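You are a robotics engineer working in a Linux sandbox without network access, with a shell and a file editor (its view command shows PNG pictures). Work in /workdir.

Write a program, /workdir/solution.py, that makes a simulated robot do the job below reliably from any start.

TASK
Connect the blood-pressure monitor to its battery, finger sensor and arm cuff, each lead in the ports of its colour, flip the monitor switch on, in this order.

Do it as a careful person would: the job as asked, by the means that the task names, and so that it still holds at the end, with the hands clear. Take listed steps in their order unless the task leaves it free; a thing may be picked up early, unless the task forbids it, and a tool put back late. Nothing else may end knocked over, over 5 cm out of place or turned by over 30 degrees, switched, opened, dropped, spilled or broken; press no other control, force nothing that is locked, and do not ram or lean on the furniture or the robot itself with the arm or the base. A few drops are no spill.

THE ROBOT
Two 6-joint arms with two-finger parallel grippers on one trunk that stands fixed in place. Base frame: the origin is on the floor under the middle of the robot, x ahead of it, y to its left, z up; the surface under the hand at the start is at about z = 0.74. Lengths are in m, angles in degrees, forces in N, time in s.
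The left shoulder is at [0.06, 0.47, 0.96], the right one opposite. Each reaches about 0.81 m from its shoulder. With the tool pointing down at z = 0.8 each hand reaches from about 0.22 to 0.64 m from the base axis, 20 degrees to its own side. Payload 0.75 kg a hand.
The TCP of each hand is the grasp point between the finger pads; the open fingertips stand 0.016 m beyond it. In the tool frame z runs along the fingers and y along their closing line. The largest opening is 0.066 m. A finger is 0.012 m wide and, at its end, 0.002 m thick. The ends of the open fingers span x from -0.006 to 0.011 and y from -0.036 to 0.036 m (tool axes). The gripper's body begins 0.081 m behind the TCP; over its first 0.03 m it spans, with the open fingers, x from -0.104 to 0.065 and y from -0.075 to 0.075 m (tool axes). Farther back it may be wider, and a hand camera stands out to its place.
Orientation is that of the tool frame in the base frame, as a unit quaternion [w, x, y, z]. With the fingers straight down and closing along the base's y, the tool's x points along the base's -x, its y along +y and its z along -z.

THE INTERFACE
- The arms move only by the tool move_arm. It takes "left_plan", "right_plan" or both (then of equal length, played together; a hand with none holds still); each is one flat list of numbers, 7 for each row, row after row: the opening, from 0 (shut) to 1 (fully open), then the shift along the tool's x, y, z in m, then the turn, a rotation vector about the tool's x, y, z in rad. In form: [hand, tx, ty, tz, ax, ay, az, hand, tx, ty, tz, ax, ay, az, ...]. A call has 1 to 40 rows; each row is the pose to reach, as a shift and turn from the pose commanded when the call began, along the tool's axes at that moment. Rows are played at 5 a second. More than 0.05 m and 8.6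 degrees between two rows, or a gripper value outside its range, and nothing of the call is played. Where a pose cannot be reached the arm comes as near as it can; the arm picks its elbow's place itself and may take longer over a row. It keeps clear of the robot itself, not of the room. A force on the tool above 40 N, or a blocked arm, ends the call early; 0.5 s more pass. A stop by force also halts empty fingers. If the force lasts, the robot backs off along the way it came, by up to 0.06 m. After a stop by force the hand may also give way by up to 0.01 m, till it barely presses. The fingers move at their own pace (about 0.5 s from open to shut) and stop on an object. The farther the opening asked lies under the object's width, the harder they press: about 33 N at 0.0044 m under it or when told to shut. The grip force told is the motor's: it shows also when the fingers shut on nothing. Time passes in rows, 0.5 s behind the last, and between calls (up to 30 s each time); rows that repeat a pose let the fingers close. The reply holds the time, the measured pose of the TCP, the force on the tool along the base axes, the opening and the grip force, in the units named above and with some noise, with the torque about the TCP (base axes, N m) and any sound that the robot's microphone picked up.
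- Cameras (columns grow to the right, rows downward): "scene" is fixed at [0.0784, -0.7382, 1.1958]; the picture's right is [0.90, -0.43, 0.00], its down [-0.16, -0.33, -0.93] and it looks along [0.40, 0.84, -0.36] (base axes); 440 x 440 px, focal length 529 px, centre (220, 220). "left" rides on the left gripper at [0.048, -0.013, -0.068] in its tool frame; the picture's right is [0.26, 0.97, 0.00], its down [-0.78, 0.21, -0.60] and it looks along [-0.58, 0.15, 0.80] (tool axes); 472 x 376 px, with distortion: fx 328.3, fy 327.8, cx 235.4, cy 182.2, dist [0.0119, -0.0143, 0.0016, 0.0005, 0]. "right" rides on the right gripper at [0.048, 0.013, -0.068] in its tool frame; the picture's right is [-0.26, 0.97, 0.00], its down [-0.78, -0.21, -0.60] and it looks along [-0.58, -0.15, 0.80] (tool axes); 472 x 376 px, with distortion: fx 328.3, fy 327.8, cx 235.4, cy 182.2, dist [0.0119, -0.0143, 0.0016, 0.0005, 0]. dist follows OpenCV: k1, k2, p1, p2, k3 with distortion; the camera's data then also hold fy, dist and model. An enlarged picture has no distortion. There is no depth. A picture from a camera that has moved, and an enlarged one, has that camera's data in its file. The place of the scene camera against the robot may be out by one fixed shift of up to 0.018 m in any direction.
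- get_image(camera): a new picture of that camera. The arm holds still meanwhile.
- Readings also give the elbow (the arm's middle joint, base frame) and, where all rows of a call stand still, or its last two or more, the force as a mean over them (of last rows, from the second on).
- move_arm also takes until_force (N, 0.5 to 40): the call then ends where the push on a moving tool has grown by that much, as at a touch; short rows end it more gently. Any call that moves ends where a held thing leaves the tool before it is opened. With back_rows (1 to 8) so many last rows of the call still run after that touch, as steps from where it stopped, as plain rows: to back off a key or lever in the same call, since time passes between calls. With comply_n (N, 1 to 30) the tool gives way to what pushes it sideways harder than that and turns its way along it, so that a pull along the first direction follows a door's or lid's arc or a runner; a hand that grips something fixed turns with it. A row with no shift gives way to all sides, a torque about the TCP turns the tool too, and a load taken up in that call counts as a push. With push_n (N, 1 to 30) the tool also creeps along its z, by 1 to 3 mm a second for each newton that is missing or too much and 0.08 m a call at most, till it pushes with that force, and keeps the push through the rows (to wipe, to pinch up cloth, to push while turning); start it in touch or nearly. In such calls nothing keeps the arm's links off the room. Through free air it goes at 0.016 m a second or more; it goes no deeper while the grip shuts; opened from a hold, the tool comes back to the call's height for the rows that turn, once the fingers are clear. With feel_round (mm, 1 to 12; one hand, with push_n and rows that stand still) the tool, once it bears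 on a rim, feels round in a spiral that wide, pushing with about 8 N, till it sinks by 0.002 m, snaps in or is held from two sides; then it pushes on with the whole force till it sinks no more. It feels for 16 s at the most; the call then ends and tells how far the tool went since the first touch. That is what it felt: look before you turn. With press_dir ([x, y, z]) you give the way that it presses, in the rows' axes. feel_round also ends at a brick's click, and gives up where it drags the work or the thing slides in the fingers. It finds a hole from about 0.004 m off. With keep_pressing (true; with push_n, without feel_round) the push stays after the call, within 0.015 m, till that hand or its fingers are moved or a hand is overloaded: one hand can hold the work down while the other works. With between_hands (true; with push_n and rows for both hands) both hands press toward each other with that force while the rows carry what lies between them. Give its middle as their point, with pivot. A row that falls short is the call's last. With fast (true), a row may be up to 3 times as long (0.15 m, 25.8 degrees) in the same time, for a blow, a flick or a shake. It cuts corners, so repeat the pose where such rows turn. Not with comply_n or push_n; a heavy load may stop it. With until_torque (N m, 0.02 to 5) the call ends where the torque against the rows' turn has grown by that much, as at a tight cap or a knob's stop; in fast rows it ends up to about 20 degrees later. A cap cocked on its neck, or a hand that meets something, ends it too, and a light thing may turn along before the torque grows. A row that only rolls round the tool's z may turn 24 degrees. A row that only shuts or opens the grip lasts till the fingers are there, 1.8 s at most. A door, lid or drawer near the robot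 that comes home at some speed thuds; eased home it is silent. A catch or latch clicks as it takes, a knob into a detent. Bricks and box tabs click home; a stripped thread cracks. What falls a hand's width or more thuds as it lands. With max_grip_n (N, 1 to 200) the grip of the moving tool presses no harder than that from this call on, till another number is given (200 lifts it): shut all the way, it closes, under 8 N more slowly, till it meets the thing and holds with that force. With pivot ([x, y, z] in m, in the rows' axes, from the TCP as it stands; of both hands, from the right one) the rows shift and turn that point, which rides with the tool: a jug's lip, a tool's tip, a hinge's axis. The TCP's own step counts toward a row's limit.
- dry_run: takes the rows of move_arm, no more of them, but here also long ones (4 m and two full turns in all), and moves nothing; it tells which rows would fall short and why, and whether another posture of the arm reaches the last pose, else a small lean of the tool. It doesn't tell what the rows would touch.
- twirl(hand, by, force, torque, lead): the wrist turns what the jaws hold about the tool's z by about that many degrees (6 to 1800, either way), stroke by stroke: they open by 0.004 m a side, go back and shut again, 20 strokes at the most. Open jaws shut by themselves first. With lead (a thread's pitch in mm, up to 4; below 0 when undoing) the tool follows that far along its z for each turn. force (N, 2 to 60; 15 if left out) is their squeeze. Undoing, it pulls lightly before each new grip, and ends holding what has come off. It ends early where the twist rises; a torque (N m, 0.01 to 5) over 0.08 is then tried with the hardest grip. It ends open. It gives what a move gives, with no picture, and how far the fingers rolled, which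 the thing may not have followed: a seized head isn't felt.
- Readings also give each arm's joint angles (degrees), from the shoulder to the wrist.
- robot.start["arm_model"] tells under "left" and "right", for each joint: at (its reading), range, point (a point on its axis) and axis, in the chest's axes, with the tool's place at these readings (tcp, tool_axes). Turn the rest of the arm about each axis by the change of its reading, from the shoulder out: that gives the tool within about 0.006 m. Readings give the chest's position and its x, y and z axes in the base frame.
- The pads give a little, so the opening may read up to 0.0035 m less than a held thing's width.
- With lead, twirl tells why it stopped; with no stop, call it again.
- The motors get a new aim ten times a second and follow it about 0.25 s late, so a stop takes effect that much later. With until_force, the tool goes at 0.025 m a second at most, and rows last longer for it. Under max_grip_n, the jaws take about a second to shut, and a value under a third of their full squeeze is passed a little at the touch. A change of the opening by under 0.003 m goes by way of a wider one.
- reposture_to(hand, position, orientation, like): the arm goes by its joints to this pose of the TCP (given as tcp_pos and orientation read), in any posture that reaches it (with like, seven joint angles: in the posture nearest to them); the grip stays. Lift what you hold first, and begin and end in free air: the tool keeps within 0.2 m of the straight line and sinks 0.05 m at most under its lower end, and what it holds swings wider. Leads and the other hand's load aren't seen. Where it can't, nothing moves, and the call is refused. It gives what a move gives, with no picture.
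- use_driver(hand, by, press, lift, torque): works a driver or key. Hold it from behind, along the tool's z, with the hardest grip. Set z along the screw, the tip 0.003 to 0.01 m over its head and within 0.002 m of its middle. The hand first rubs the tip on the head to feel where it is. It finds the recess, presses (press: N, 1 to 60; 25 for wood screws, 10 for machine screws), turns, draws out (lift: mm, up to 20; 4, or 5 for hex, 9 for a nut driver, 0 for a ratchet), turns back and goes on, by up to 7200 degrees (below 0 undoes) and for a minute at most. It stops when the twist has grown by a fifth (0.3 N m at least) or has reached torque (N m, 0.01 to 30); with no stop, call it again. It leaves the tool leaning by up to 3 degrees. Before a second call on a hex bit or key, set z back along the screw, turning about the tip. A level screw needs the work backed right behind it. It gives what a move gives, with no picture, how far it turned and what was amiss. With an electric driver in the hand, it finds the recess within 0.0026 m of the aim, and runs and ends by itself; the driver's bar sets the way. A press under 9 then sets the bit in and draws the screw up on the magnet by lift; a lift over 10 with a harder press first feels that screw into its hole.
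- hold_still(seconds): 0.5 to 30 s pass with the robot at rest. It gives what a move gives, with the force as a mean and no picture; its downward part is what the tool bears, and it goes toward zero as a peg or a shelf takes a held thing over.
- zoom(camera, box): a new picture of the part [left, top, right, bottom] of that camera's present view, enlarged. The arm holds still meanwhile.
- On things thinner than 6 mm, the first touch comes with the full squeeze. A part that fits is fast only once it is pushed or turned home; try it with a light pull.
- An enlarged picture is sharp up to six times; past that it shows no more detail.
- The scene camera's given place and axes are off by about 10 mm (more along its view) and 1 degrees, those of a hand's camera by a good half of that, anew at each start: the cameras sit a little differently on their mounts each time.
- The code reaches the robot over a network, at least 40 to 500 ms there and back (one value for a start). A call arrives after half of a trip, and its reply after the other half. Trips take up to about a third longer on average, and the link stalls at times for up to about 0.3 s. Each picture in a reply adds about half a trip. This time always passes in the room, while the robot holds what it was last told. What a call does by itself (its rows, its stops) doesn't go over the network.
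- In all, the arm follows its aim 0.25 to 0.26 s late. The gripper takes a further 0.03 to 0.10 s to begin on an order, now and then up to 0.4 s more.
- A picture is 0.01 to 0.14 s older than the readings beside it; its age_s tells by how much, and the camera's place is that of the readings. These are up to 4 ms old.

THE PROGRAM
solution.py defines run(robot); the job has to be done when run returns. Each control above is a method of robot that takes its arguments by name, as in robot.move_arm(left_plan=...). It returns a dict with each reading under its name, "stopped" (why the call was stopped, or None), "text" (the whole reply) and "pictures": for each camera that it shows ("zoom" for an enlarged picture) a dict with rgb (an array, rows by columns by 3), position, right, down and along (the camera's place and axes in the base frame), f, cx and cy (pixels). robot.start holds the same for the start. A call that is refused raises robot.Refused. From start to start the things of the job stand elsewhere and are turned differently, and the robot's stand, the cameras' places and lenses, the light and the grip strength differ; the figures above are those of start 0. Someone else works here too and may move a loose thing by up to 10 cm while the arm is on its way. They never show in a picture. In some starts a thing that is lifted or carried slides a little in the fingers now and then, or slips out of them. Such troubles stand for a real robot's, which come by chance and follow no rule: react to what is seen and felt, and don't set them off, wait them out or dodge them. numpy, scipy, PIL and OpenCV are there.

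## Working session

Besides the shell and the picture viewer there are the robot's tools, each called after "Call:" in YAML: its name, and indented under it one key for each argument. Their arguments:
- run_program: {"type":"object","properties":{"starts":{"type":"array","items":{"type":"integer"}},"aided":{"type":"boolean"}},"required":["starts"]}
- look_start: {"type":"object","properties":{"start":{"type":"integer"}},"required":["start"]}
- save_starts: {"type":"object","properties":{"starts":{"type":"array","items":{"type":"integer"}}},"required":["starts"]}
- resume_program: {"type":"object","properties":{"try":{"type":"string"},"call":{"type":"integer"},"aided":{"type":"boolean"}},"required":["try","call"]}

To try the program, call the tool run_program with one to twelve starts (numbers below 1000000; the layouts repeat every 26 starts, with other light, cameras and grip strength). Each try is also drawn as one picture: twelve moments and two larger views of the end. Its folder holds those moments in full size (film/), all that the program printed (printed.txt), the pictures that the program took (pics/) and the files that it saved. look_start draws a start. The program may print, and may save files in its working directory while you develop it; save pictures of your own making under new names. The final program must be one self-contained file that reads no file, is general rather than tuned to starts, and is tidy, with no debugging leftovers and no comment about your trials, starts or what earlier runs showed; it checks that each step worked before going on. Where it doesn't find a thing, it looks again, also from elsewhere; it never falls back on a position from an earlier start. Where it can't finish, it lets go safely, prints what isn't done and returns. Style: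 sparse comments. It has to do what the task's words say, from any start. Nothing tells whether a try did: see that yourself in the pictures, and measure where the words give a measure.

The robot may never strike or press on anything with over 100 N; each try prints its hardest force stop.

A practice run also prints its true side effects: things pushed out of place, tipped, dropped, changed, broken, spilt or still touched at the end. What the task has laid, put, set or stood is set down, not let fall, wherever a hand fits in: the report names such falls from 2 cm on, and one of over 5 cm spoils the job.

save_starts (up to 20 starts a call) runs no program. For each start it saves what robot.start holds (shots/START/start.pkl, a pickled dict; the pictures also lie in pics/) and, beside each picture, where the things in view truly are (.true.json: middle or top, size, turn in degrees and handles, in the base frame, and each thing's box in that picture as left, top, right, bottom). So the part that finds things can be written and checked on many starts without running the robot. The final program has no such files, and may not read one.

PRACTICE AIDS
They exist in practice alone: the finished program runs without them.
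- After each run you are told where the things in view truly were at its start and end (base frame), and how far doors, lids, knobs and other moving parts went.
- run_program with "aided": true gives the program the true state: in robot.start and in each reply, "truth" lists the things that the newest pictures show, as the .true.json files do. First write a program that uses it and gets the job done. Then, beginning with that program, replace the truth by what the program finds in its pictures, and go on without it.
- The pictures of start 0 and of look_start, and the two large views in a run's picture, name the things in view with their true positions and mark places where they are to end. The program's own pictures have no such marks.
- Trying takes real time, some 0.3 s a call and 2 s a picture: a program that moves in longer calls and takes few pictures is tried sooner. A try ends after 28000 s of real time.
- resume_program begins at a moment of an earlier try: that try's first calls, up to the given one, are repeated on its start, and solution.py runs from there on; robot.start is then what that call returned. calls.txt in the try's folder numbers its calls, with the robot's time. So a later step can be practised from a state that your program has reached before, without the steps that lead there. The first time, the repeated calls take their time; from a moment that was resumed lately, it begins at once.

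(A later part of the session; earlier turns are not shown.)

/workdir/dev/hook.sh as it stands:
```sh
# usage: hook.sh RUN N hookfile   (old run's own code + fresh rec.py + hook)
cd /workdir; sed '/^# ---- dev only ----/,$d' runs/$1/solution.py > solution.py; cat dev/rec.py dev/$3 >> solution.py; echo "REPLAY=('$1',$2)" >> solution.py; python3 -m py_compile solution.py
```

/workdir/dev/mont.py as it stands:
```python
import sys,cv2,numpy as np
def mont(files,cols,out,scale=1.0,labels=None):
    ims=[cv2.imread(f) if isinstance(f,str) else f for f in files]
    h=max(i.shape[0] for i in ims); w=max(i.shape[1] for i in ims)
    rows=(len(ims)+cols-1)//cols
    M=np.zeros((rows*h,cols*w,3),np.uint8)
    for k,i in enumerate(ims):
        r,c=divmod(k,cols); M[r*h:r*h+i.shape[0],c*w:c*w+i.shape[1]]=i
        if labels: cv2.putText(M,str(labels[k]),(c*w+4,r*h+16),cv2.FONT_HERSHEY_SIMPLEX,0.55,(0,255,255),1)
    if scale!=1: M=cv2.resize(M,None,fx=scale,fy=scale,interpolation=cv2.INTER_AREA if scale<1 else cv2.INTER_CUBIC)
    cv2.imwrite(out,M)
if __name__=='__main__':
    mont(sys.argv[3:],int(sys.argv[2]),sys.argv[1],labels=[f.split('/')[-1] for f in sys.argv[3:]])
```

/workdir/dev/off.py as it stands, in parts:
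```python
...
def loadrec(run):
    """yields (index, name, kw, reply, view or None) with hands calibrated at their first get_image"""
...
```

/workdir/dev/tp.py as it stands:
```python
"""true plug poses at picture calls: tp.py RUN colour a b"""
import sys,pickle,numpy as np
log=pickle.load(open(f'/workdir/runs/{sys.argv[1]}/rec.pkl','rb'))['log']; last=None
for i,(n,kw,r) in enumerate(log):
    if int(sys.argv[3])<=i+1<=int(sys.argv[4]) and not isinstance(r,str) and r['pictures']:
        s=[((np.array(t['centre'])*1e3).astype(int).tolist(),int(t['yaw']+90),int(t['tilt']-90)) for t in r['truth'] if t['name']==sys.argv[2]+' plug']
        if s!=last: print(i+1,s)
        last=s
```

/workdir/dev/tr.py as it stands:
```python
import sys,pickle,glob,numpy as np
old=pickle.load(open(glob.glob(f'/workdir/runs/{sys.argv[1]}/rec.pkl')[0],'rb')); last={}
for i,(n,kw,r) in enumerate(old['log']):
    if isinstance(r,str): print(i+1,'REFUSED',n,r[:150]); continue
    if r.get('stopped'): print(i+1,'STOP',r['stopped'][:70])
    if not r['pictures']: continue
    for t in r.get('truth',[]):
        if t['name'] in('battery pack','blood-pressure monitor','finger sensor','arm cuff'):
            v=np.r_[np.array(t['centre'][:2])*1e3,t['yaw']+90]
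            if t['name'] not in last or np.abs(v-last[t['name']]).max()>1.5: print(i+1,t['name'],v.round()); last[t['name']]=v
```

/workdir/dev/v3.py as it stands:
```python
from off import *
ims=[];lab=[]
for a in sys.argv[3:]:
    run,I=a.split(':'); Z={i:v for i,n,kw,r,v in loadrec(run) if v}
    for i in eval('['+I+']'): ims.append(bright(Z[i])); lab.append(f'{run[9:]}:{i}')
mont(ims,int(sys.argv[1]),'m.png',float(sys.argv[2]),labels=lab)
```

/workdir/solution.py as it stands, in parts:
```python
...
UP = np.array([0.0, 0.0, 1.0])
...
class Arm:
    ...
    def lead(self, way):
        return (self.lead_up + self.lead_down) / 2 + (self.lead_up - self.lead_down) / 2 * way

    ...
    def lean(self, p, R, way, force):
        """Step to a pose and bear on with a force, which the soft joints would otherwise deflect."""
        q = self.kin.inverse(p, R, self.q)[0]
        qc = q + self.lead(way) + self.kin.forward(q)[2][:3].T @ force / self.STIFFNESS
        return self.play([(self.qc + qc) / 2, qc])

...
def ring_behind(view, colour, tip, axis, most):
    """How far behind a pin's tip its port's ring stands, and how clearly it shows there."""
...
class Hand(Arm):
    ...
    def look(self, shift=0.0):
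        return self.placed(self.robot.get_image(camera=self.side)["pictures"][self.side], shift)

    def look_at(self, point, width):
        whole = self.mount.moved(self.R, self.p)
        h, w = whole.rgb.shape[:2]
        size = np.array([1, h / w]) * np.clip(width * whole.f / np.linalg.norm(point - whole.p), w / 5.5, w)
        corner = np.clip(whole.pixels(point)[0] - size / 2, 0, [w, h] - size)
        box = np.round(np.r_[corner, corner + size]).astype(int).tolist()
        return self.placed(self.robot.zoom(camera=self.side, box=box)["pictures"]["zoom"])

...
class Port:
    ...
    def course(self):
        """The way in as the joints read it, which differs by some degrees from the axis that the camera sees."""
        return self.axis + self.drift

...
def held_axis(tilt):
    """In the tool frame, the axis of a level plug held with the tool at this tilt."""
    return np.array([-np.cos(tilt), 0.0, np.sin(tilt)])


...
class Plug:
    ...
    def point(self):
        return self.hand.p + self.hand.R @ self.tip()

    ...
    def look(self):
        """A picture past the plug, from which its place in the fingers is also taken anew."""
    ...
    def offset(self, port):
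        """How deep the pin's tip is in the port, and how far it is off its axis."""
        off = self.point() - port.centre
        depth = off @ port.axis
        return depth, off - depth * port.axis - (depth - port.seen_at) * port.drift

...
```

Call:
run_program:
  starts: [24,29,34,35,37,40]
  aided: true

```text
start 24: the program ran to its end; ended at 589 s after 477 calls; force stops 0; side effects: none; picture: runs/034_start24/film.png
truly, at the start (base frame, m): orange lead middle [0.337, -0.043, 0.743]; orange plug middle [0.475, -0.01, 0.747], turned -88.0 degrees; orange plug middle [0.477, -0.069, 0.747], turned -88.0 degrees; black lead middle [0.326, 0.189, 0.743]; black plug middle [0.451, 0.23, 0.747], turned -85.0 degrees; black plug middle [0.457, 0.17, 0.747], turned -85.0 degrees; blue lead middle [0.287, -0.171, 0.743]; blue plug middle [0.411, -0.12, 0.746], turned -80.0 degrees; blue plug middle [0.421, -0.179, 0.746], turned -80.0 degrees; monitor switch middle [0.57, -0.014, 0.915], turned to -10.0 degrees (shut -10.0, open 10.0); blood-pressure monitor middle [0.6, 0.07, 0.843], turned -90.0 degrees; finger sensor middle [0.599, -0.131, 0.798], turned -88.0 degrees; arm cuff middle [0.6, -0.28, 0.854], turned -90.0 degrees; battery pack middle [0.584, 0.294, 0.808], turned -80.0 degrees
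truly, at the end (base frame, m): orange lead middle [0.419, -0.103, 0.763]; orange plug middle [0.531, 0.07, 0.785], turned -90.0 degrees; orange plug middle [0.531, -0.28, 0.785], turned -91.0 degrees; black lead middle [0.385, 0.205, 0.759]; black plug middle [0.506, 0.281, 0.785], turned -79.0 degrees; black plug middle [0.521, 0.145, 0.785], turned -90.0 degrees; blue lead middle [0.392, -0.076, 0.76]; blue plug middle [0.522, -0.005, 0.785], turned -90.0 degrees; blue plug middle [0.521, -0.134, 0.785], turned -88.0 degrees; monitor switch middle [0.57, -0.015, 0.915], turned to 10.0 degrees (shut -10.0, open 10.0); float dome middle [0.425, 0.46, 0.757], turned 90.0 degrees; arm cuff middle [0.6, -0.28, 0.854], turned -90.0 degrees; battery pack middle [0.584, 0.294, 0.808], turned -80.0 degrees; control knob middle [0.335, 0.515, 0.749], turned 90.0 degrees; finger sensor middle [0.599, -0.131, 0.798], turned -88.0 degrees; blood-pressure monitor middle [0.6, 0.07, 0.843], turned -90.0 degrees
truly, parts that move: monitor switch turns from -10 (shut) to 10 (open) degrees: -10 at the start, -10 to 10 on the way, 10 at the end
244   SLID 11.5 0.85 0.0
476 taken ALL

start 29: the program ran to its end; ended at 642 s after 530 calls; force stops 0; side effects: none; picture: runs/034_start29/film.png
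truly, at the start (base frame, m): orange lead middle [0.323, -0.069, 0.744]; orange plug middle [0.462, -0.033, 0.747], turned -88.0 degrees; orange plug middle [0.462, -0.093, 0.747], turned -85.0 degrees; black lead middle [0.338, 0.148, 0.743]; black plug middle [0.468, 0.17, 0.747], turned -94.0 degrees; black plug middle [0.464, 0.11, 0.747], turned -94.0 degrees; blue lead middle [0.326, -0.195, 0.744]; blue plug middle [0.449, -0.248, 0.746], turned -126.0 degrees; blue plug middle [0.414, -0.297, 0.746], turned -125.0 degrees; monitor switch middle [0.551, -0.02, 0.915], turned to -10.0 degrees (shut -10.0, open 10.0); blood-pressure monitor middle [0.585, 0.063, 0.843], turned -93.0 degrees; arm cuff middle [0.587, -0.279, 0.854], turned -94.0 degrees; finger sensor middle [0.6, -0.125, 0.798], turned -90.0 degrees; battery pack middle [0.6, 0.28, 0.808], turned -90.0 degrees
truly, at the end (base frame, m): orange lead middle [0.408, -0.089, 0.769]; orange plug middle [0.518, -0.274, 0.785], turned -94.0 degrees; orange plug middle [0.517, 0.067, 0.785], turned 87.0 degrees; black lead middle [0.387, 0.209, 0.76]; black plug middle [0.52, 0.279, 0.785], turned -89.0 degrees; black plug middle [0.51, 0.142, 0.784], turned -93.0 degrees; blue lead middle [0.4, -0.048, 0.761]; blue plug middle [0.504, -0.008, 0.785], turned -93.0 degrees; blue plug middle [0.522, -0.125, 0.785], turned -90.0 degrees; monitor switch middle [0.551, -0.021, 0.915], turned to 10.0 degrees (shut -10.0, open 10.0); arm cuff middle [0.587, -0.279, 0.854], turned -94.0 degrees; float dome middle [0.425, 0.46, 0.757], turned 90.0 degrees; battery pack middle [0.6, 0.28, 0.808], turned -90.0 degrees; blood-pressure monitor middle [0.586, 0.063, 0.843], turned -93.0 degrees; finger sensor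 middle [0.6, -0.125, 0.798], turned -90.0 degrees; filter cover middle [0.52, 0.48, 0.752], turned 90.0 degrees
truly, parts that move: monitor switch turns from -10 (shut) to 10 (open) degrees: -10 at the start, -10 to 10 on the way, 10 at the end
529 taken ALL

start 34: the program ran to its end; ended at 517 s after 478 calls; force stops 1, the hardest at 40 N; side effects: none; picture: runs/034_start34/film.png
truly, at the start (base frame, m): orange lead middle [0.28, -0.005, 0.744]; orange plug middle [0.391, 0.084, 0.747], turned -61.0 degrees; orange plug middle [0.419, 0.031, 0.747], turned -66.0 degrees; black lead middle [0.312, 0.238, 0.743]; black plug middle [0.439, 0.277, 0.747], turned -86.0 degrees; black plug middle [0.443, 0.217, 0.747], turned -86.0 degrees; blue lead middle [0.314, -0.135, 0.743]; blue plug middle [0.448, -0.138, 0.746], turned -104.0 degrees; blue plug middle [0.434, -0.196, 0.746], turned -104.0 degrees; monitor switch middle [0.57, -0.014, 0.915], turned to -10.0 degrees (shut -10.0, open 10.0); blood-pressure monitor middle [0.6, 0.07, 0.843], turned -90.0 degrees; battery pack middle [0.584, 0.294, 0.808], turned -75.0 degrees; finger sensor middle [0.6, -0.125, 0.798], turned -90.0 degrees; arm cuff middle [0.575, -0.278, 0.854], turned -85.0 degrees
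truly, at the end (base frame, m): orange lead middle [0.41, -0.104, 0.76]; orange plug middle [0.531, 0.07, 0.785], turned -90.0 degrees; orange plug middle [0.506, -0.284, 0.785], turned -86.0 degrees; black lead middle [0.387, 0.196, 0.76]; black plug middle [0.508, 0.272, 0.785], turned -73.0 degrees; black plug middle [0.521, 0.145, 0.785], turned -90.0 degrees; blue lead middle [0.393, -0.071, 0.761]; blue plug middle [0.523, -0.005, 0.785], turned -90.0 degrees; blue plug middle [0.522, -0.125, 0.785], turned -90.0 degrees; monitor switch middle [0.57, -0.016, 0.915], turned to 10.0 degrees (shut -10.0, open 10.0); arm cuff middle [0.575, -0.278, 0.854], turned -85.0 degrees; battery pack middle [0.584, 0.294, 0.808], turned -75.0 degrees; finger sensor middle [0.6, -0.125, 0.798], turned -90.0 degrees; blood-pressure monitor middle [0.6, 0.07, 0.843], turned -90.0 degrees
truly, parts that move: monitor switch turns from -10 (shut) to 10 (open) degrees: -10 at the start, -10 to 10 on the way, 10 at the end
477 taken ALL

start 35: the program ran to its end; ended at 588 s after 501 calls; force stops 0; side effects: none; picture: runs/034_start35/film.png
truly, at the start (base frame, m): orange lead middle [0.283, 0.099, 0.744]; orange plug middle [0.419, 0.052, 0.748], turned -122.0 degrees; orange plug middle [0.386, 0.001, 0.747], turned -121.0 degrees; black lead middle [0.294, 0.13, 0.744]; black plug middle [0.409, 0.19, 0.747], turned -78.0 degrees; black plug middle [0.429, 0.133, 0.747], turned -74.0 degrees; blue lead middle [0.321, -0.278, 0.743]; blue plug middle [0.435, -0.207, 0.746], turned -71.0 degrees; blue plug middle [0.455, -0.263, 0.746], turned -71.0 degrees; monitor switch middle [0.558, -0.019, 0.915], turned to -10.0 degrees (shut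 -10.0, open 10.0); arm cuff middle [0.575, -0.28, 0.854], turned -97.0 degrees; finger sensor middle [0.527, -0.122, 0.798], turned -86.0 degrees; blood-pressure monitor middle [0.583, 0.067, 0.843], turned -86.0 degrees; battery pack middle [0.6, 0.28, 0.808], turned -90.0 degrees; float dome middle [0.425, 0.46, 0.757], turned 90.0 degrees
truly, at the end (base frame, m): orange lead middle [0.401, -0.077, 0.769]; orange plug middle [0.514, 0.063, 0.785], turned -86.0 degrees; orange plug middle [0.506, -0.271, 0.785], turned -98.0 degrees; black lead middle [0.402, 0.157, 0.76]; black plug middle [0.52, 0.279, 0.785], turned -89.0 degrees; black plug middle [0.499, 0.137, 0.785], turned -86.0 degrees; blue lead middle [0.353, -0.062, 0.76]; blue plug middle [0.511, -0.013, 0.785], turned -86.0 degrees; blue plug middle [0.45, -0.127, 0.785], turned -86.0 degrees; monitor switch middle [0.559, -0.02, 0.915], turned to 10.0 degrees (shut -10.0, open 10.0); finger sensor middle [0.527, -0.122, 0.798], turned -86.0 degrees; arm cuff middle [0.575, -0.28, 0.854], turned -97.0 degrees; float dome middle [0.425, 0.46, 0.757], turned 90.0 degrees; battery pack middle [0.6, 0.28, 0.808], turned -90.0 degrees; control knob middle [0.335, 0.515, 0.749], turned 90.0 degrees; blood-pressure monitor middle [0.583, 0.067, 0.843], turned -86.0 degrees
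truly, parts that move: monitor switch turns from -10 (shut) to 10 (open) degrees: -10 at the start, -10 to 10 on the way, 10 at the end
204 MISS blue
468   SLID 20.5 0.9 0.0
500 taken ALL

start 37: the program ran to its end; ended at 675 s after 487 calls; force stops 0; side effects: none; picture: runs/034_start37/film.png
truly, at the start (base frame, m): orange lead middle [0.295, -0.027, 0.743]; orange plug middle [0.417, 0.047, 0.747], turned -71.0 degrees; orange plug middle [0.436, -0.01, 0.747], turned -71.0 degrees; black lead middle [0.335, 0.158, 0.743]; black plug middle [0.467, 0.167, 0.747], turned -99.0 degrees; black plug middle [0.457, 0.108, 0.747], turned -99.0 degrees; blue lead middle [0.302, -0.208, 0.743]; blue plug middle [0.437, -0.199, 0.746], turned -99.0 degrees; blue plug middle [0.427, -0.259, 0.746], turned -99.0 degrees; monitor switch middle [0.563, -0.007, 0.915], turned to -10.0 degrees (shut -10.0, open 10.0); blood-pressure monitor middle [0.593, 0.078, 0.843], turned -90.0 degrees; arm cuff middle [0.586, -0.27, 0.854], turned -94.0 degrees; finger sensor middle [0.567, -0.112, 0.798], turned -84.0 degrees
truly, at the end (base frame, m): orange lead middle [0.405, -0.088, 0.763]; orange plug middle [0.524, 0.078, 0.785], turned -90.0 degrees; orange plug middle [0.517, -0.265, 0.785], turned -95.0 degrees; black lead middle [0.373, 0.22, 0.757]; black plug middle [0.483, 0.296, 0.785], turned -98.0 degrees; black plug middle [0.513, 0.153, 0.784], turned -91.0 degrees; blue lead middle [0.374, -0.06, 0.76]; blue plug middle [0.516, 0.003, 0.785], turned -90.0 degrees; blue plug middle [0.492, -0.119, 0.785], turned -85.0 degrees; monitor switch middle [0.563, -0.008, 0.915], turned to 10.0 degrees (shut -10.0, open 10.0); battery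 pack middle [0.563, 0.284, 0.808], turned -99.0 degrees; arm cuff middle [0.586, -0.27, 0.854], turned -94.0 degrees; control knob middle [0.335, 0.515, 0.749], turned 90.0 degrees; finger sensor middle [0.569, -0.112, 0.798], turned -84.0 degrees; blood-pressure monitor middle [0.593, 0.078, 0.843], turned -90.0 degrees; filter cover middle [0.52, 0.48, 0.752], turned 90.0 degrees
truly, parts that move: monitor switch turns from -10 (shut) to 10 (open) degrees: -10 at the start, -10 to 10 on the way, 10 at the end
486 taken ALL

start 40: the program ran to its end; ended at 934 s after 691 calls; force stops 0; side effects: none; picture: runs/034_start40/film.png
truly, at the start (base frame, m): orange lead middle [0.314, -0.052, 0.743]; orange plug middle [0.413, 0.05, 0.747], turned -56.0 degrees; orange plug middle [0.446, 0.001, 0.747], turned -56.0 degrees; black lead middle [0.344, 0.137, 0.743]; black plug middle [0.449, 0.217, 0.747], turned -65.0 degrees; black plug middle [0.474, 0.163, 0.747], turned -65.0 degrees; blue lead middle [0.291, -0.291, 0.743]; blue plug middle [0.413, -0.235, 0.746], turned -78.0 degrees; blue plug middle [0.426, -0.293, 0.746], turned -78.0 degrees; monitor switch middle [0.564, -0.003, 0.915], turned to -10.0 degrees (shut -10.0, open 10.0); arm cuff middle [0.567, -0.27, 0.854], turned -97.0 degrees; finger sensor middle [0.59, -0.101, 0.798], turned -92.0 degrees; blood-pressure monitor middle [0.589, 0.083, 0.843], turned -87.0 degrees
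truly, at the end (base frame, m): orange lead middle [0.381, -0.078, 0.76]; orange plug middle [0.521, 0.079, 0.785], turned -87.0 degrees; orange plug middle [0.474, -0.258, 0.785], turned -97.0 degrees; black lead middle [0.378, 0.197, 0.76]; black plug middle [0.504, 0.278, 0.785], turned -79.0 degrees; black plug middle [0.506, 0.153, 0.785], turned -87.0 degrees; blue lead middle [0.384, -0.046, 0.761]; blue plug middle [0.517, 0.004, 0.785], turned -87.0 degrees; blue plug middle [0.513, -0.099, 0.785], turned -92.0 degrees; monitor switch middle [0.564, -0.004, 0.915], turned to 10.0 degrees (shut -10.0, open 10.0); arm cuff middle [0.543, -0.267, 0.854], turned -97.0 degrees; float dome middle [0.425, 0.46, 0.757], turned 90.0 degrees; battery pack middle [0.582, 0.292, 0.808], turned -80.0 degrees; control knob middle [0.335, 0.515, 0.749], turned 90.0 degrees; blood-pressure monitor middle [0.59, 0.083, 0.843], turned -87.0 degrees; finger sensor middle [0.59, -0.101, 0.798], turned -92.0 degrees
truly, parts that move: monitor switch turns from -10 (shut) to 10 (open) degrees: -10 at the start, -10 to 10 on the way, 10 at the end
449 CROSSED [-3.2  9.5  0. ]
556   SLID 25.5 0.87 9.5
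568   SLID 24.5 0.87 12.4
568 MISS orange
579 MISS orange
585 FAILED orange plug would not go home
690 taken ALL
```

```bash
cd /workdir/dev; python3 tr.py 034_start40; python3 tr.py 034_start34; awk '$1>=520 && $1<=590' ../runs/034_start40/notes.txt | grep -v "feed" | cut -c1-110; awk '$1>=590' ../runs/034_start40/notes.txt | grep -v "feed\|held" | cut -c1-110
```

```text
3 arm cuff [ 567. -270.   -7.]
3 battery pack [582. 292.  10.]
3 blood-pressure monitor [589.  83.   3.]
3 finger sensor [ 590. -101.   -2.]
556 arm cuff [ 579. -275.   -7.]
568 arm cuff [ 589. -279.   -7.]
571 arm cuff [ 522. -273.   -6.]
573 arm cuff [ 529. -269.  -10.]
575 arm cuff [ 543. -266.  -10.]
589 arm cuff [ 543. -267.   -7.]
3 arm cuff [ 575. -278.    5.]
3 battery pack [584. 294.  15.]
3 finger sensor [ 600. -125.    0.]
3 blood-pressure monitor [600.  70.   0.]
240 STOP stopped in row 2 (right hand): the force on the tool passed its limit 
520 held [  5.4  -0.1 -10.4] 35.8 45 0.0 13.4
520 track [ 0.1 -1.7 -0.3] 0.31 [ 0.3 -5.2 -2. ]
525 held [  5.3  -0.1 -10.4] 35.7 44 0.0 13.4
525 track [ 0.1 -0.9 -0.4] 0.29 [ 0.4 -7.4 -2.1]
528 held [  5.4  -0.1 -10.4] 35.7 40 0.0 13.4
528 track [ 0.  -0.4  0.1] 0.31 [ 0.5 -9.  -2.2]
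540   push 2 5.0 [ 0.1 -0.7 -0.5] [-11.3  -6.8   4.2] 
541   push 4 6.1 [ 0.1 -0.7 -0.5] [-10.9  -3.1   4.6] 
542   push 5 6.8 [ 0.1 -1.  -0.6] [-12.6  -5.2   4.4] 
543   push 7 9.1 [ 0.1 -0.9 -0.6] [-13.4  -4.5   2.3] 
544   push 7 11.6 [ 0.1 -0.9 -0.8] [-15.1  -5.6   2.8] 
545   push 7 14.1 [ 0.1 -0.9 -0.8] [-15.5  -5.7   3.8] 
546   push 7 17.1 [ 0.1 -1.1 -0.8] [-13.5  -5.1   3.9] 
547   push 7 19.1 [ 0.1 -0.9 -1. ] [-19.1  -5.9   5.8] 
548   push 7 19.9 [ 0.1 -1.1 -1.2] [-22.8  -6.3   9. ] 
549   push 8 20.2 [ 0.1 -1.2 -1.3] [-20.2  -8.6   6.1] 
550   push 11 20.6 [ 0.1 -1.3 -1.6] [-21.4  -6.3   5.4] 
551   push 13 21.0 [ 0.1 -1.1 -1.5] [-20.1  -3.3   5. ] 
552   push 15 23.5 [ 0.1 -1.6 -1. ] [-20.2  -2.2   1.9] 
553   push 15 29.4 [ 0.1 -3.8  0.3] [-18.2  -4.1   0.8] 
554   push 15 36.2 [ 0.2 -5.3  0.9] [-20.2  -6.2   2.8] 
556 held [  5.2  -0.1 -10.4] 37.6 46 0.0 13.4
556   SLID 25.5 0.87 9.5
557 held [  5.3  -0.1 -10.4] 37.7 45 0.0 13.4
557   straighten -0.2
558   push 5 26.4 [ 0.3 -5.5 -1.8] [-14.7  -4.    5.9] 
559   push 8 27.2 [ 0.3 -4.7 -2.5] [-13.7  -0.4   6.6] 
560   push 9 27.4 [ 0.3 -4.7 -2.5] [-19.6  -8.3   6. ] 
561   push 12 28.0 [ 0.3 -4.7 -2.2] [-20.   -3.3   7.3] 
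562   push 14 29.4 [ 0.4 -6.3 -2.3] [-19.2  -3.9   4.9] 
563   push 14 30.7 [ 0.4 -6.3 -2.3] [-23.5  -5.    6.2] 
564   push 15 32.7 [ 0.4 -6.4 -2.7] [-24.6  -4.8   8.2] 
565   push 15 34.2 [ 0.4 -6.8 -2.4] [-23.4  -4.7   5.2] 
566   push 15 37.4 [ 0.5 -7.8 -2.2] [-23.2  -5.7   9.1] 
568 held [  5.2  -0.1 -10.5] 36.4 47 0.0 13.3
568   SLID 24.5 0.87 12.4
568 MISS orange
571 held [  5.8  -0.1 -10.7] 37.9 44 0.0 13.3
571 track [-0.2  5.4 -0.7] 0.0 [ 0.6 -9.2 -2.1]
573 held [  5.9  -0.2 -10.7] 35.4 48 0.0 13.9
573 track [-0.2  4.  -0.4] 0.0 [ 0.6 -9.2 -2.1]
573 aim -37.4 [-0.1  0.5  1.4]
575 held [  5.8  -0.1 -10.7] 34.9 46 0.0 13.8
575 track [-0.   1.7 -1. ] 0.0 [ 0.6 -9.2 -2.1]
575 aim -22.8 [-0.2  4.6  0. ]
579 MISS orange
585 FAILED orange plug would not go home
585 == orange
589 loose orange -0.08
 [581.3  19.7 785. ]]
591 loose orange -0.03
593 loose orange -0.13 ([438, -266, 747], -49)
593 cover 0.0
598 port [ 476.5 -233.5  793.2] [57.2  2.   3.3] 1.0
601 port [ 478.8 -229.3  796.5] [57.2  2.1  3.6] 1.0
603 track [-6.6 10.7 -3. ] 1.0 [ 0.6 -9.2 -2.1]
605 track [ 0.5 -2.1 -0.3] 1.0 [ 0.6 -9.2 -2.1]
607 track [ 0.7 -1.8 -0.4] 1.0 [ 0.6 -9.2 -2.1]
609 track [ 0.2 -1.9 -0.3] 1.0 [ 0.4 -8.  -1.6]
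612 plugs ([430, -249, 759], -52)
613 plug [ 1.5  8.  65.1] [-42.9   2.5  37.9] 66 [ -7.4 -13.1   4.4]
616 plug [10.5 -5.6 33.1] [-43.   -0.6  37.9] 66 [ -7.5 -10.5   5.7]
619 plug [7.5 0.7 9.8] [-40.3   0.4  40.7] 64 [ -8.2 -10.8   6.3]
622 plug [ 6.2  0.8 12.1] [-40.5  -0.   40.6] 64 [ 7.8 12.6 -9.7]
624 plug [ 4.6  0.7 10.4] [-40.5  -0.1  40.6] 65 [ -9.1 -12.7   7.7]
624 lying [ 4.6  0.  10.4] 45.1 0
629 track [-0.3  6.   1.6] 0.28 [ 0.4 -8.  -1.5]
631 track [ 0.1 -2.3 -0.6] 0.26 [ 0.4 -7.8 -1.8]
631 aim -33.8 [-0.1  0.3  1.5]
633 track [ 0.1 -1.8 -0.4] 0.27 [ 0.4 -7.7 -1.8]
633 aim -19.6 [ 0.   0.3 -0.9]
638 track [ 0.1 -1.5 -0.3] 0.24 [ 0.4 -7.8 -1.8]
643 track [ 0.  -0.9 -0.2] 0.26 [ 0.4 -8.  -1.7]
647 track [ 0.  -0.4 -0.1] 0.26 [ 0.4 -8.1 -1.7]
655   push 2 5.2 [ 0.  -0.1 -0.7] [-9.  -6.6  8.6] 
656   push 3 7.0 [ 0.  -0.1 -0.6] [-9.2 -6.4  4.5] 
657   push 5 8.9 [ 0.  -0.4 -0.3] [-10.   -5.9   4.9] 
658   push 5 11.8 [ 0.1 -0.1 -0.7] [-12.5  -5.8   6.1] 
659   push 5 15.6 [ 0.  -0.2 -0.5] [-12.2  -7.    5.3] 
660   push 5 18.2 [ 0.1 -0.2 -0.7] [-14.8  -5.7   7.5] 
661   push 5 19.9 [ 0.1 -0.6 -0.9] [-21.3  -9.8  10.3] 
662   push 5 20.1 [ 0.1 -0.6 -0.8] [-20.6  -9.4  10.8] 
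663   push 8 20.4 [ 0.1 -0.2 -1.3] [-16.1  -3.9   8.3] 
664   push 10 20.6 [ 0.1 -0.1 -1.4] [-19.4  -6.1   7.1] 
665   push 13 22.4 [ 0.1 -0.5 -1.2] [-20.7  -6.8   6.1] 
666   push 13 24.5 [ 0.1 -0.7 -1.2] [-20.8  -4.2   6.1] 
667   push 13 27.0 [ 0.1 -0.7 -1.2] [-20.   -4.5   5.1] 
668   push 13 30.0 [ 0.1 -0.6 -1.5] [-20.4  -4.5   6.3] heard: snap
679 rocker (array([556.9,  11.5, 914.1]), array([  5.7, -15.4,  54.9]), np.float64(-0.004804218037968712))
682 rocker (array([558. ,  10.7, 915. ]), array([  5.9, -15.4,  54.9]), np.float64(-0.005320325792395325))
686   press [ 0.4  1.1 -0.2] [ 0.6 -1.3 11.6] heard: click
690 rocker (array([558.6,  10.9, 916.7]), array([ 4.7,  4.1, 57. ]), np.float64(-0.009513042289693097))
690 taken ALL
```

```bash
cd /workdir/dev; awk '$1>=480 && $1<=522' ../runs/034_start40/notes.txt | grep -v "feed" | cut -c1-110; python3 tp.py 034_start40 orange 505 590 | cut -c1-120; python3 v3.py 4 0.9 034_start40:520,528,556,557,568,571,573,575; awk '$1>=225 && $1<=245' ../runs/034_start34/notes.txt | cut -c1-110
```

```text
480 track [-3.2  8.7 -0.5] 1.0 [0. 0. 0.]
482 track [ 0.9 -1.8  0.1] 1.0 [0. 0. 0.]
484 track [ 1.  -2.5 -0.2] 1.0 [0. 0. 0.]
486 track [-0.3 -1.9 -0.6] 1.0 [ 0.4 -8.4 -0.5]
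489 plugs ([439, -66, 761], -21)
491 plugs ([430, -68, 763], -30)
492 plug [-0.6 -5.7 62.9] [-36.8  -4.   43.7] 34 [ -7.1 -16.6   4.9]
495 plug [14.9 -5.5 31.7] [-38.9  -0.8  42.1] 34 [-5.3 -8.3  5.4]
499 plug [ 9.  -0.3  8.9] [-45.5   3.7  34.7] 53 [-5.2 -9.5 -1.7]
501 plug [ 3.7  1.2 11.4] [-45.7   3.2  34.4] 62 [ 5.9 11.  -1.6]
501 lying [ 3.7  0.  11.4] 37.0 0
506 held [  5.5  -0.2 -10.6] 36.1 47 0.0 13.4
508 held [  5.6  -0.2 -10.6] 36.0 48 0.0 13.4
511 held [  5.4  -0.1 -10.4] 35.7 44 0.0 13.4
511 track [-0.2  1.1  2.2] 0.44 [ 0.4 -8.4 -1.1]
513 held [  5.4  -0.1 -10.4] 35.8 47 0.0 13.4
513 track [ 0.2 -2.7 -1.3] 0.38 [ 0.3 -4.2 -1.9]
513 aim -33.3 [-0.   1.7 -1. ]
515 held [  5.5  -0.2 -10.4] 35.6 45 0.0 13.4
515 track [ 0.1 -1.6 -0.6] 0.36 [ 0.3 -3.9 -1.9]
515 aim -22.0 [-0.1  2.3 -0.6]
520 held [  5.4  -0.1 -10.4] 35.8 45 0.0 13.4
520 track [ 0.1 -1.7 -0.3] 0.31 [ 0.3 -5.2 -2. ]
506 [([521, 79, 785], 3, 0), ([423, -81, 838], -13, -5)]
508 [([521, 79, 785], 3, 0), ([422, -147, 844], -13, -4)]
511 [([521, 79, 785], 3, 0), ([416, -249, 788], -2, -2)]
513 [([521, 79, 785], 3, 0), ([434, -254, 785], -4, -1)]
515 [([521, 79, 785], 3, 0), ([446, -255, 785], -5, -1)]
520 [([521, 79, 785], 3, 0), ([458, -256, 785], -6, 0)]
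525 [([521, 79, 785], 3, 0), ([463, -257, 786], -6, 0)]
528 [([521, 79, 785], 3, 0), ([466, -256, 787], -7, 0)]
556 [([521, 79, 785], 3, 0), ([504, -266, 787], -8, -2)]
557 [([521, 79, 785], 3, 0), ([504, -266, 786], -8, -2)]
568 [([521, 79, 785], 3, 0), ([515, -269, 786], -8, -1)]
571 [([521, 79, 785], 3, 0), ([444, -265, 788], -5, -3)]
573 [([521, 79, 785], 3, 0), ([452, -257, 788], -7, -1)]
575 [([521, 79, 785], 3, 0), ([467, -254, 786], -7, 0)]
589 [([521, 79, 785], 3, 0), ([413, -263, 747], -55, 0)]
225 held [  4.6   0.  -11.8] 44.3 48 0.0 11.5
225 track [ 0.   0.1 -0. ] 0.23 [0.3 3.9 1.7]
225   feed -1.4 [0.1 0.6 1. ] 0.5 [ -9.3 -15.6   5.2]
226   feed -0.8 [0.  0.6 0.3] 0.6 [ -9.  -12.7   4.9]
227   feed 0.5 [-0.  -0.4  0.5] 0.1 [-8.1 -9.3  3.5]
228   feed 0.9 [0.  0.1 0.4] 0.4 [-11.9 -16.    5.7]
229   feed 1.8 [0.  0.1 0.4] 0.3 [-12.3 -15.9   5.7]
230   feed 2.6 [0.  0.1 0.2] 0.2 [-5.4 -2.6  5.5]
231   feed 2.7 [0.  0.1 0.2] 0.9 [-8.9 -8.5  6.3]
232   feed 2.8 [0.  0.1 0.2] 1.4 [-9.2 -8.7  6.8]
233   feed 3.4 [0.  0.3 0.3] 1.4 [-15.1 -18.    8.1]
234   feed 4.7 [0.  0.1 0.3] 0.7 [-13.  -15.2   6.2]
235   push 2 6.8 [0.  0.1 0.3] [-14.7 -18.2   6.1] 
236   push 5 7.6 [0.  0.2 0.3] [-19.3 -17.7   6.9] 
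237   push 7 8.2 [0.  0.1 0.3] [-18.7 -12.5   7.7] 
238   push 9 8.9 [ 0.  -0.1  0.3] [-23.3 -18.3   8.9] 
239   push 10 11.1 [0.  0.1 0.2] [-21.  -14.5   7.3] 
240   push 10 12.8 [ 0.   0.3 -0.1] [-1.2 -1.4  2.6] heard: snap
243 == blue
```

View /workdir/dev/m.png

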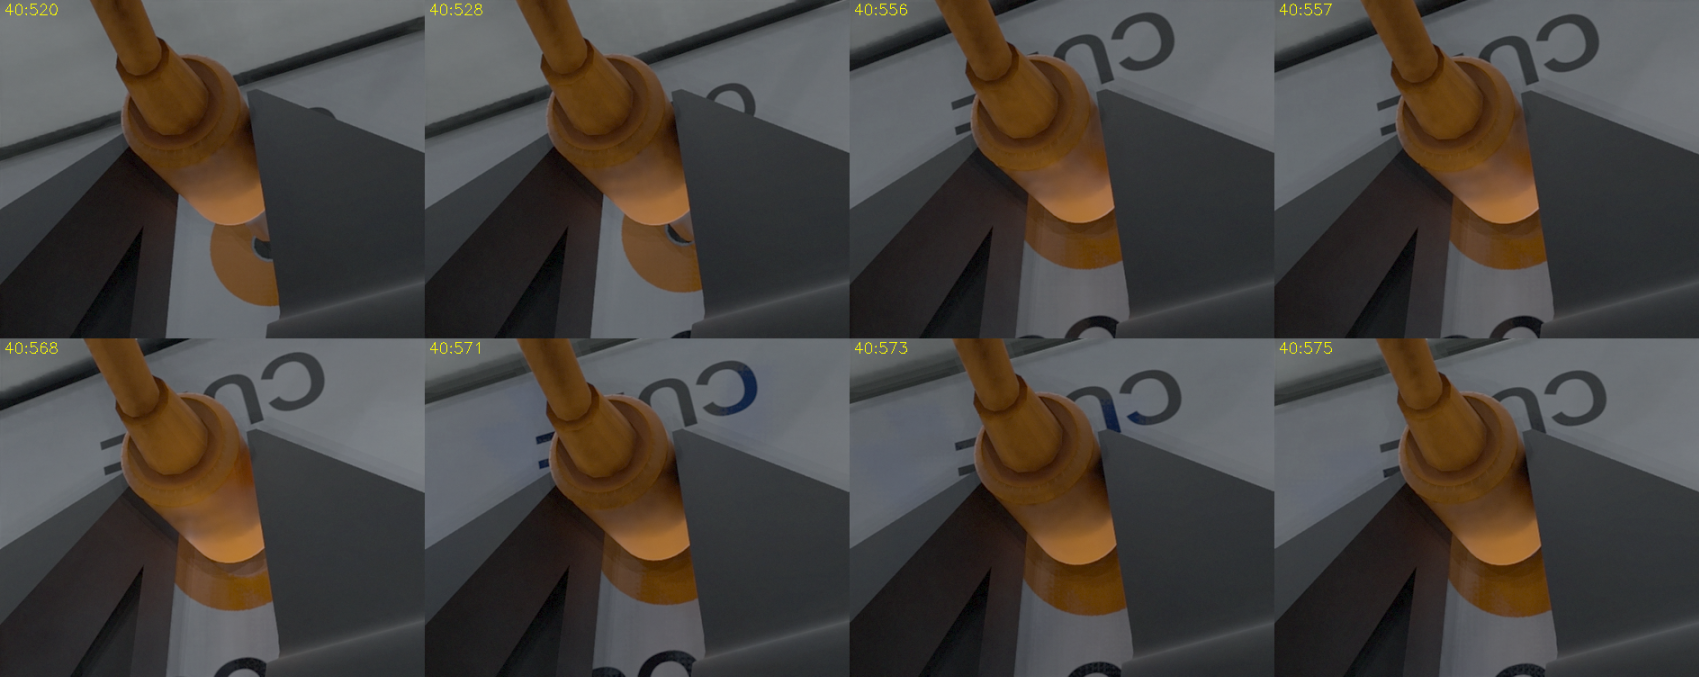

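```bash
cd /workdir/dev; ls -t h*.py | head; cat $(ls -t h*.py | head -1); cat tp.py; awk '$1>=526 && $1<=541' ../runs/034_start40/notes.txt | cut -c1-100; python3 - <<'EOF'
from off import *
for i,n,kw,r,v in loadrec('034_start40'):
    if i in(528,556): print([t for t in r['truth'] if t['name'] in('orange plug','arm cuff')])
EOF
```

```text
h6.py
h5.py
h4.py
h3.py
h2.py
h1.py
def HOOK(n):
    job = n['Job']; hand = job.hands[1]
    hand.popped = False
    g = {}
    exec(open('/workdir/dev/lib_motion.py').read() + open('/workdir/dev/lib_vision.py').read() + open('/workdir/dev/lib_hand.py').read() + open('/workdir/dev/main.py').read(), g)
    g['note'] = lambda *a: print(*a)
    g['SWINGS'] = (0.35,)
    job.take(hand)
    plug = g['pick'](hand, 'orange', np.array([0.361, -0.064, 0.747]), heading(np.radians(-50)), 0)
    print(hand.gap)
    try: plug.look()
    except Exception as e: print(e)
    print([(t['centre'], t['yaw'], t['tilt']) for t in REC.truth if t['name'] == 'orange plug'], np.degrees(yaw_of(hand.R[:, 2])))
    plug.carry(hand.p + 0.033 * UP)
    try: plug.look()
    except Exception as e: print(e)
    print([(t['centre'], t['yaw'], t['tilt']) for t in REC.truth if t['name'] == 'orange plug'], np.degrees(yaw_of(hand.R[:, 2])))
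"""true plug poses at picture calls: tp.py RUN colour a b"""
import sys,pickle,numpy as np
log=pickle.load(open(f'/workdir/runs/{sys.argv[1]}/rec.pkl','rb'))['log']; last=None
for i,(n,kw,r) in enumerate(log):
    if int(sys.argv[3])<=i+1<=int(sys.argv[4]) and not isinstance(r,str) and r['pictures']:
        s=[((np.array(t['centre'])*1e3).astype(int).tolist(),int(t['yaw']+90),int(t['tilt']-90)) for t in r['truth'] if t['name']==sys.argv[2]+' plug']
        if s!=last: print(i+1,s)
        last=s
526   feed -2.4 [-0.1  1.   1.2] 0.0 [-9.1 -7.2  5.3]
528 held [  5.4  -0.1 -10.4] 35.7 40 0.0 13.4
528 track [ 0.  -0.4  0.1] 0.31 [ 0.5 -9.  -2.2]
528   feed -1.3 [-0.1  1.8  1. ] 0.0 [-10.   -7.7   6.1]
529   feed -0.6 [-0.1  1.7  1.3] 0.1 [-5.4 -3.9  5.3]
530   feed -0.5 [ 0.1 -0.8 -0.8] 0.8 [-8.7 -7.2  5.5]
531   feed -0.3 [ 0.1 -0.8 -0.9] 1.3 [-8.3 -7.6  5.1]
532   feed -0.1 [ 0.1 -0.5 -0.8] 1.7 [-8.8 -8.2  4.2]
533   feed 0.8 [ 0.1 -0.6 -0.8] 1.3 [-9.4 -6.9  4.4]
534   feed 1.3 [ 0.1 -0.6 -0.6] 1.5 [-9.6 -7.1  5.2]
535   feed 3.1 [-0.   0.1  0.4] 0.2 [-6.3 -2.1  5. ]
536   feed 3.1 [-0.   0.1  0.3] 1.0 [-6.1 -2.2  4.7]
537   feed 3.4 [-0.   0.   0.1] 1.4 [-9.7 -5.3  4.2]
538   feed 3.9 [ 0.  -0.1 -0.2] 1.4 [-11.8  -7.9   4.9]
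539   feed 4.6 [ 0.  -0.5 -0.4] 1.3 [-11.9  -6.4   3.9]
540   push 2 5.0 [ 0.1 -0.7 -0.5] [-11.3  -6.8   4.2] 
541   push 4 6.1 [ 0.1 -0.7 -0.5] [-10.9  -3.1   4.6] 
[{'name': 'orange plug', 'centre': [0.521, 0.079, 0.785], 'size': [0.015, 0.015, 0.068], 'yaw': -87.0, 'tilt': 90, 'foot_top_z': [0.776, 0.793]}, {'name': 'orange plug', 'centre': [0.466, -0.256, 0.787], 'size': [0.015, 0.015, 0.068], 'yaw': -97.0, 'tilt': 90, 'foot_top_z': [0.779, 0.795]}, {'name': 'arm cuff', 'centre': [0.567, -0.27, 0.854], 'size': [0.16, 0.13, 0.229], 'yaw': -97.0, 'tilt': 0, 'foot_top_z': [0.74, 0.969]}]
[{'name': 'orange plug', 'centre': [0.521, 0.079, 0.785], 'size': [0.015, 0.015, 0.068], 'yaw': -87.0, 'tilt': 90, 'foot_top_z': [0.776, 0.793]}, {'name': 'orange plug', 'centre': [0.504, -0.266, 0.787], 'size': [0.015, 0.015, 0.068], 'yaw': -98.0, 'tilt': 88, 'foot_top_z': [0.778, 0.795]}, {'name': 'arm cuff', 'centre': [0.579, -0.275, 0.855], 'size': [0.16, 0.13, 0.229], 'yaw': -97.0, 'tilt': 0, 'foot_top_z': [0.74, 0.97]}]
```

```bash
cd /workdir/dev; cat > hx.py <<'EOF'
def state(plug, port, tag=''):
    try: view = plug.look(); d = ring_behind(view, plug.colour, plug.point(), plug.hand.R @ held_axis(plug.tilt), plug.pin + 0.004)[0]
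    except Failed as e: plug.hand.look_at(plug.point(), 0.06); d = -1e-3
    T = [t for t in REC.truth if t['name'] == plug.colour + ' plug']; t = min(T, key=lambda t: np.linalg.norm(np.array(t['centre']) - plug.hand.p))
    c = min([t for t in REC.truth if t['name'] in ('arm cuff', 'finger sensor', 'battery pack')], key=lambda c: abs(c['centre'][1] - t['centre'][1]))
    I = lambda a: (np.array(a) * 1e3).round().astype(int).tolist()
    print(tag, 'seen %.1f read %.1f' % (d * 1e3, plug.offset(port)[0] * 1e3), plug.offset(port)[1][1:] * 1e3, 'tilt %.1f' % np.degrees(plug.tilt), plug.hand.force.round(), I(t['centre']), int(t['yaw'] + 90), t['tilt'] - 90, I(t['foot_top_z']), 'dev', I(c['centre']), int(c['yaw'] + 90), plug.hand.heard)
EOF
cat > h7.py <<'EOF'
def HOOK(n):
    plug, port, way = n['Plug'], n['Port'], n['way']; hand = plug.hand
    hand.qc = hand.q + hand.lead(way)
    state(plug, port)
    R, base = hand.R, hand.p
    depth, step, force = plug.offset(port)[0], 0.001, 4
    for k in range(18):
        if 'snap' in hand.heard or force > 16.5 or depth > 0.035: break
        hand.lean(base + ((hand.p - base) @ port.axis + step) * port.course(), R, way, force * port.course() - DOWN * UP * (depth > 0.012))
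        gain, depth = plug.offset(port)[0] - depth, plug.offset(port)[0]
        if depth > 0.012: state(plug, port, round(force))
        force += np.clip(3 - 1700 * gain, 0, 2.5); step = np.clip(gain + 0.0005, 0.001, 0.003)
DOWN = 3.0
EOF
cat hx.py h7.py > hh.py; grep -n "def play" -A3 ../runs/034_start40/solution.py | head -3; sh hook.sh 034_start40 539 hh.py; sed -n 538,541p ../runs/034_start40/calls.txt | cut -c1-150
```

```text
124:    def play(self, commands, **options):
125-        p0, R0, _ = self.kin.forward(self.qc)
126-        rows, last = [], self.qc
538 734.8 s move_arm
539 735.8 s move_arm
540 737.0 s move_arm
541 738.2 s move_arm
```

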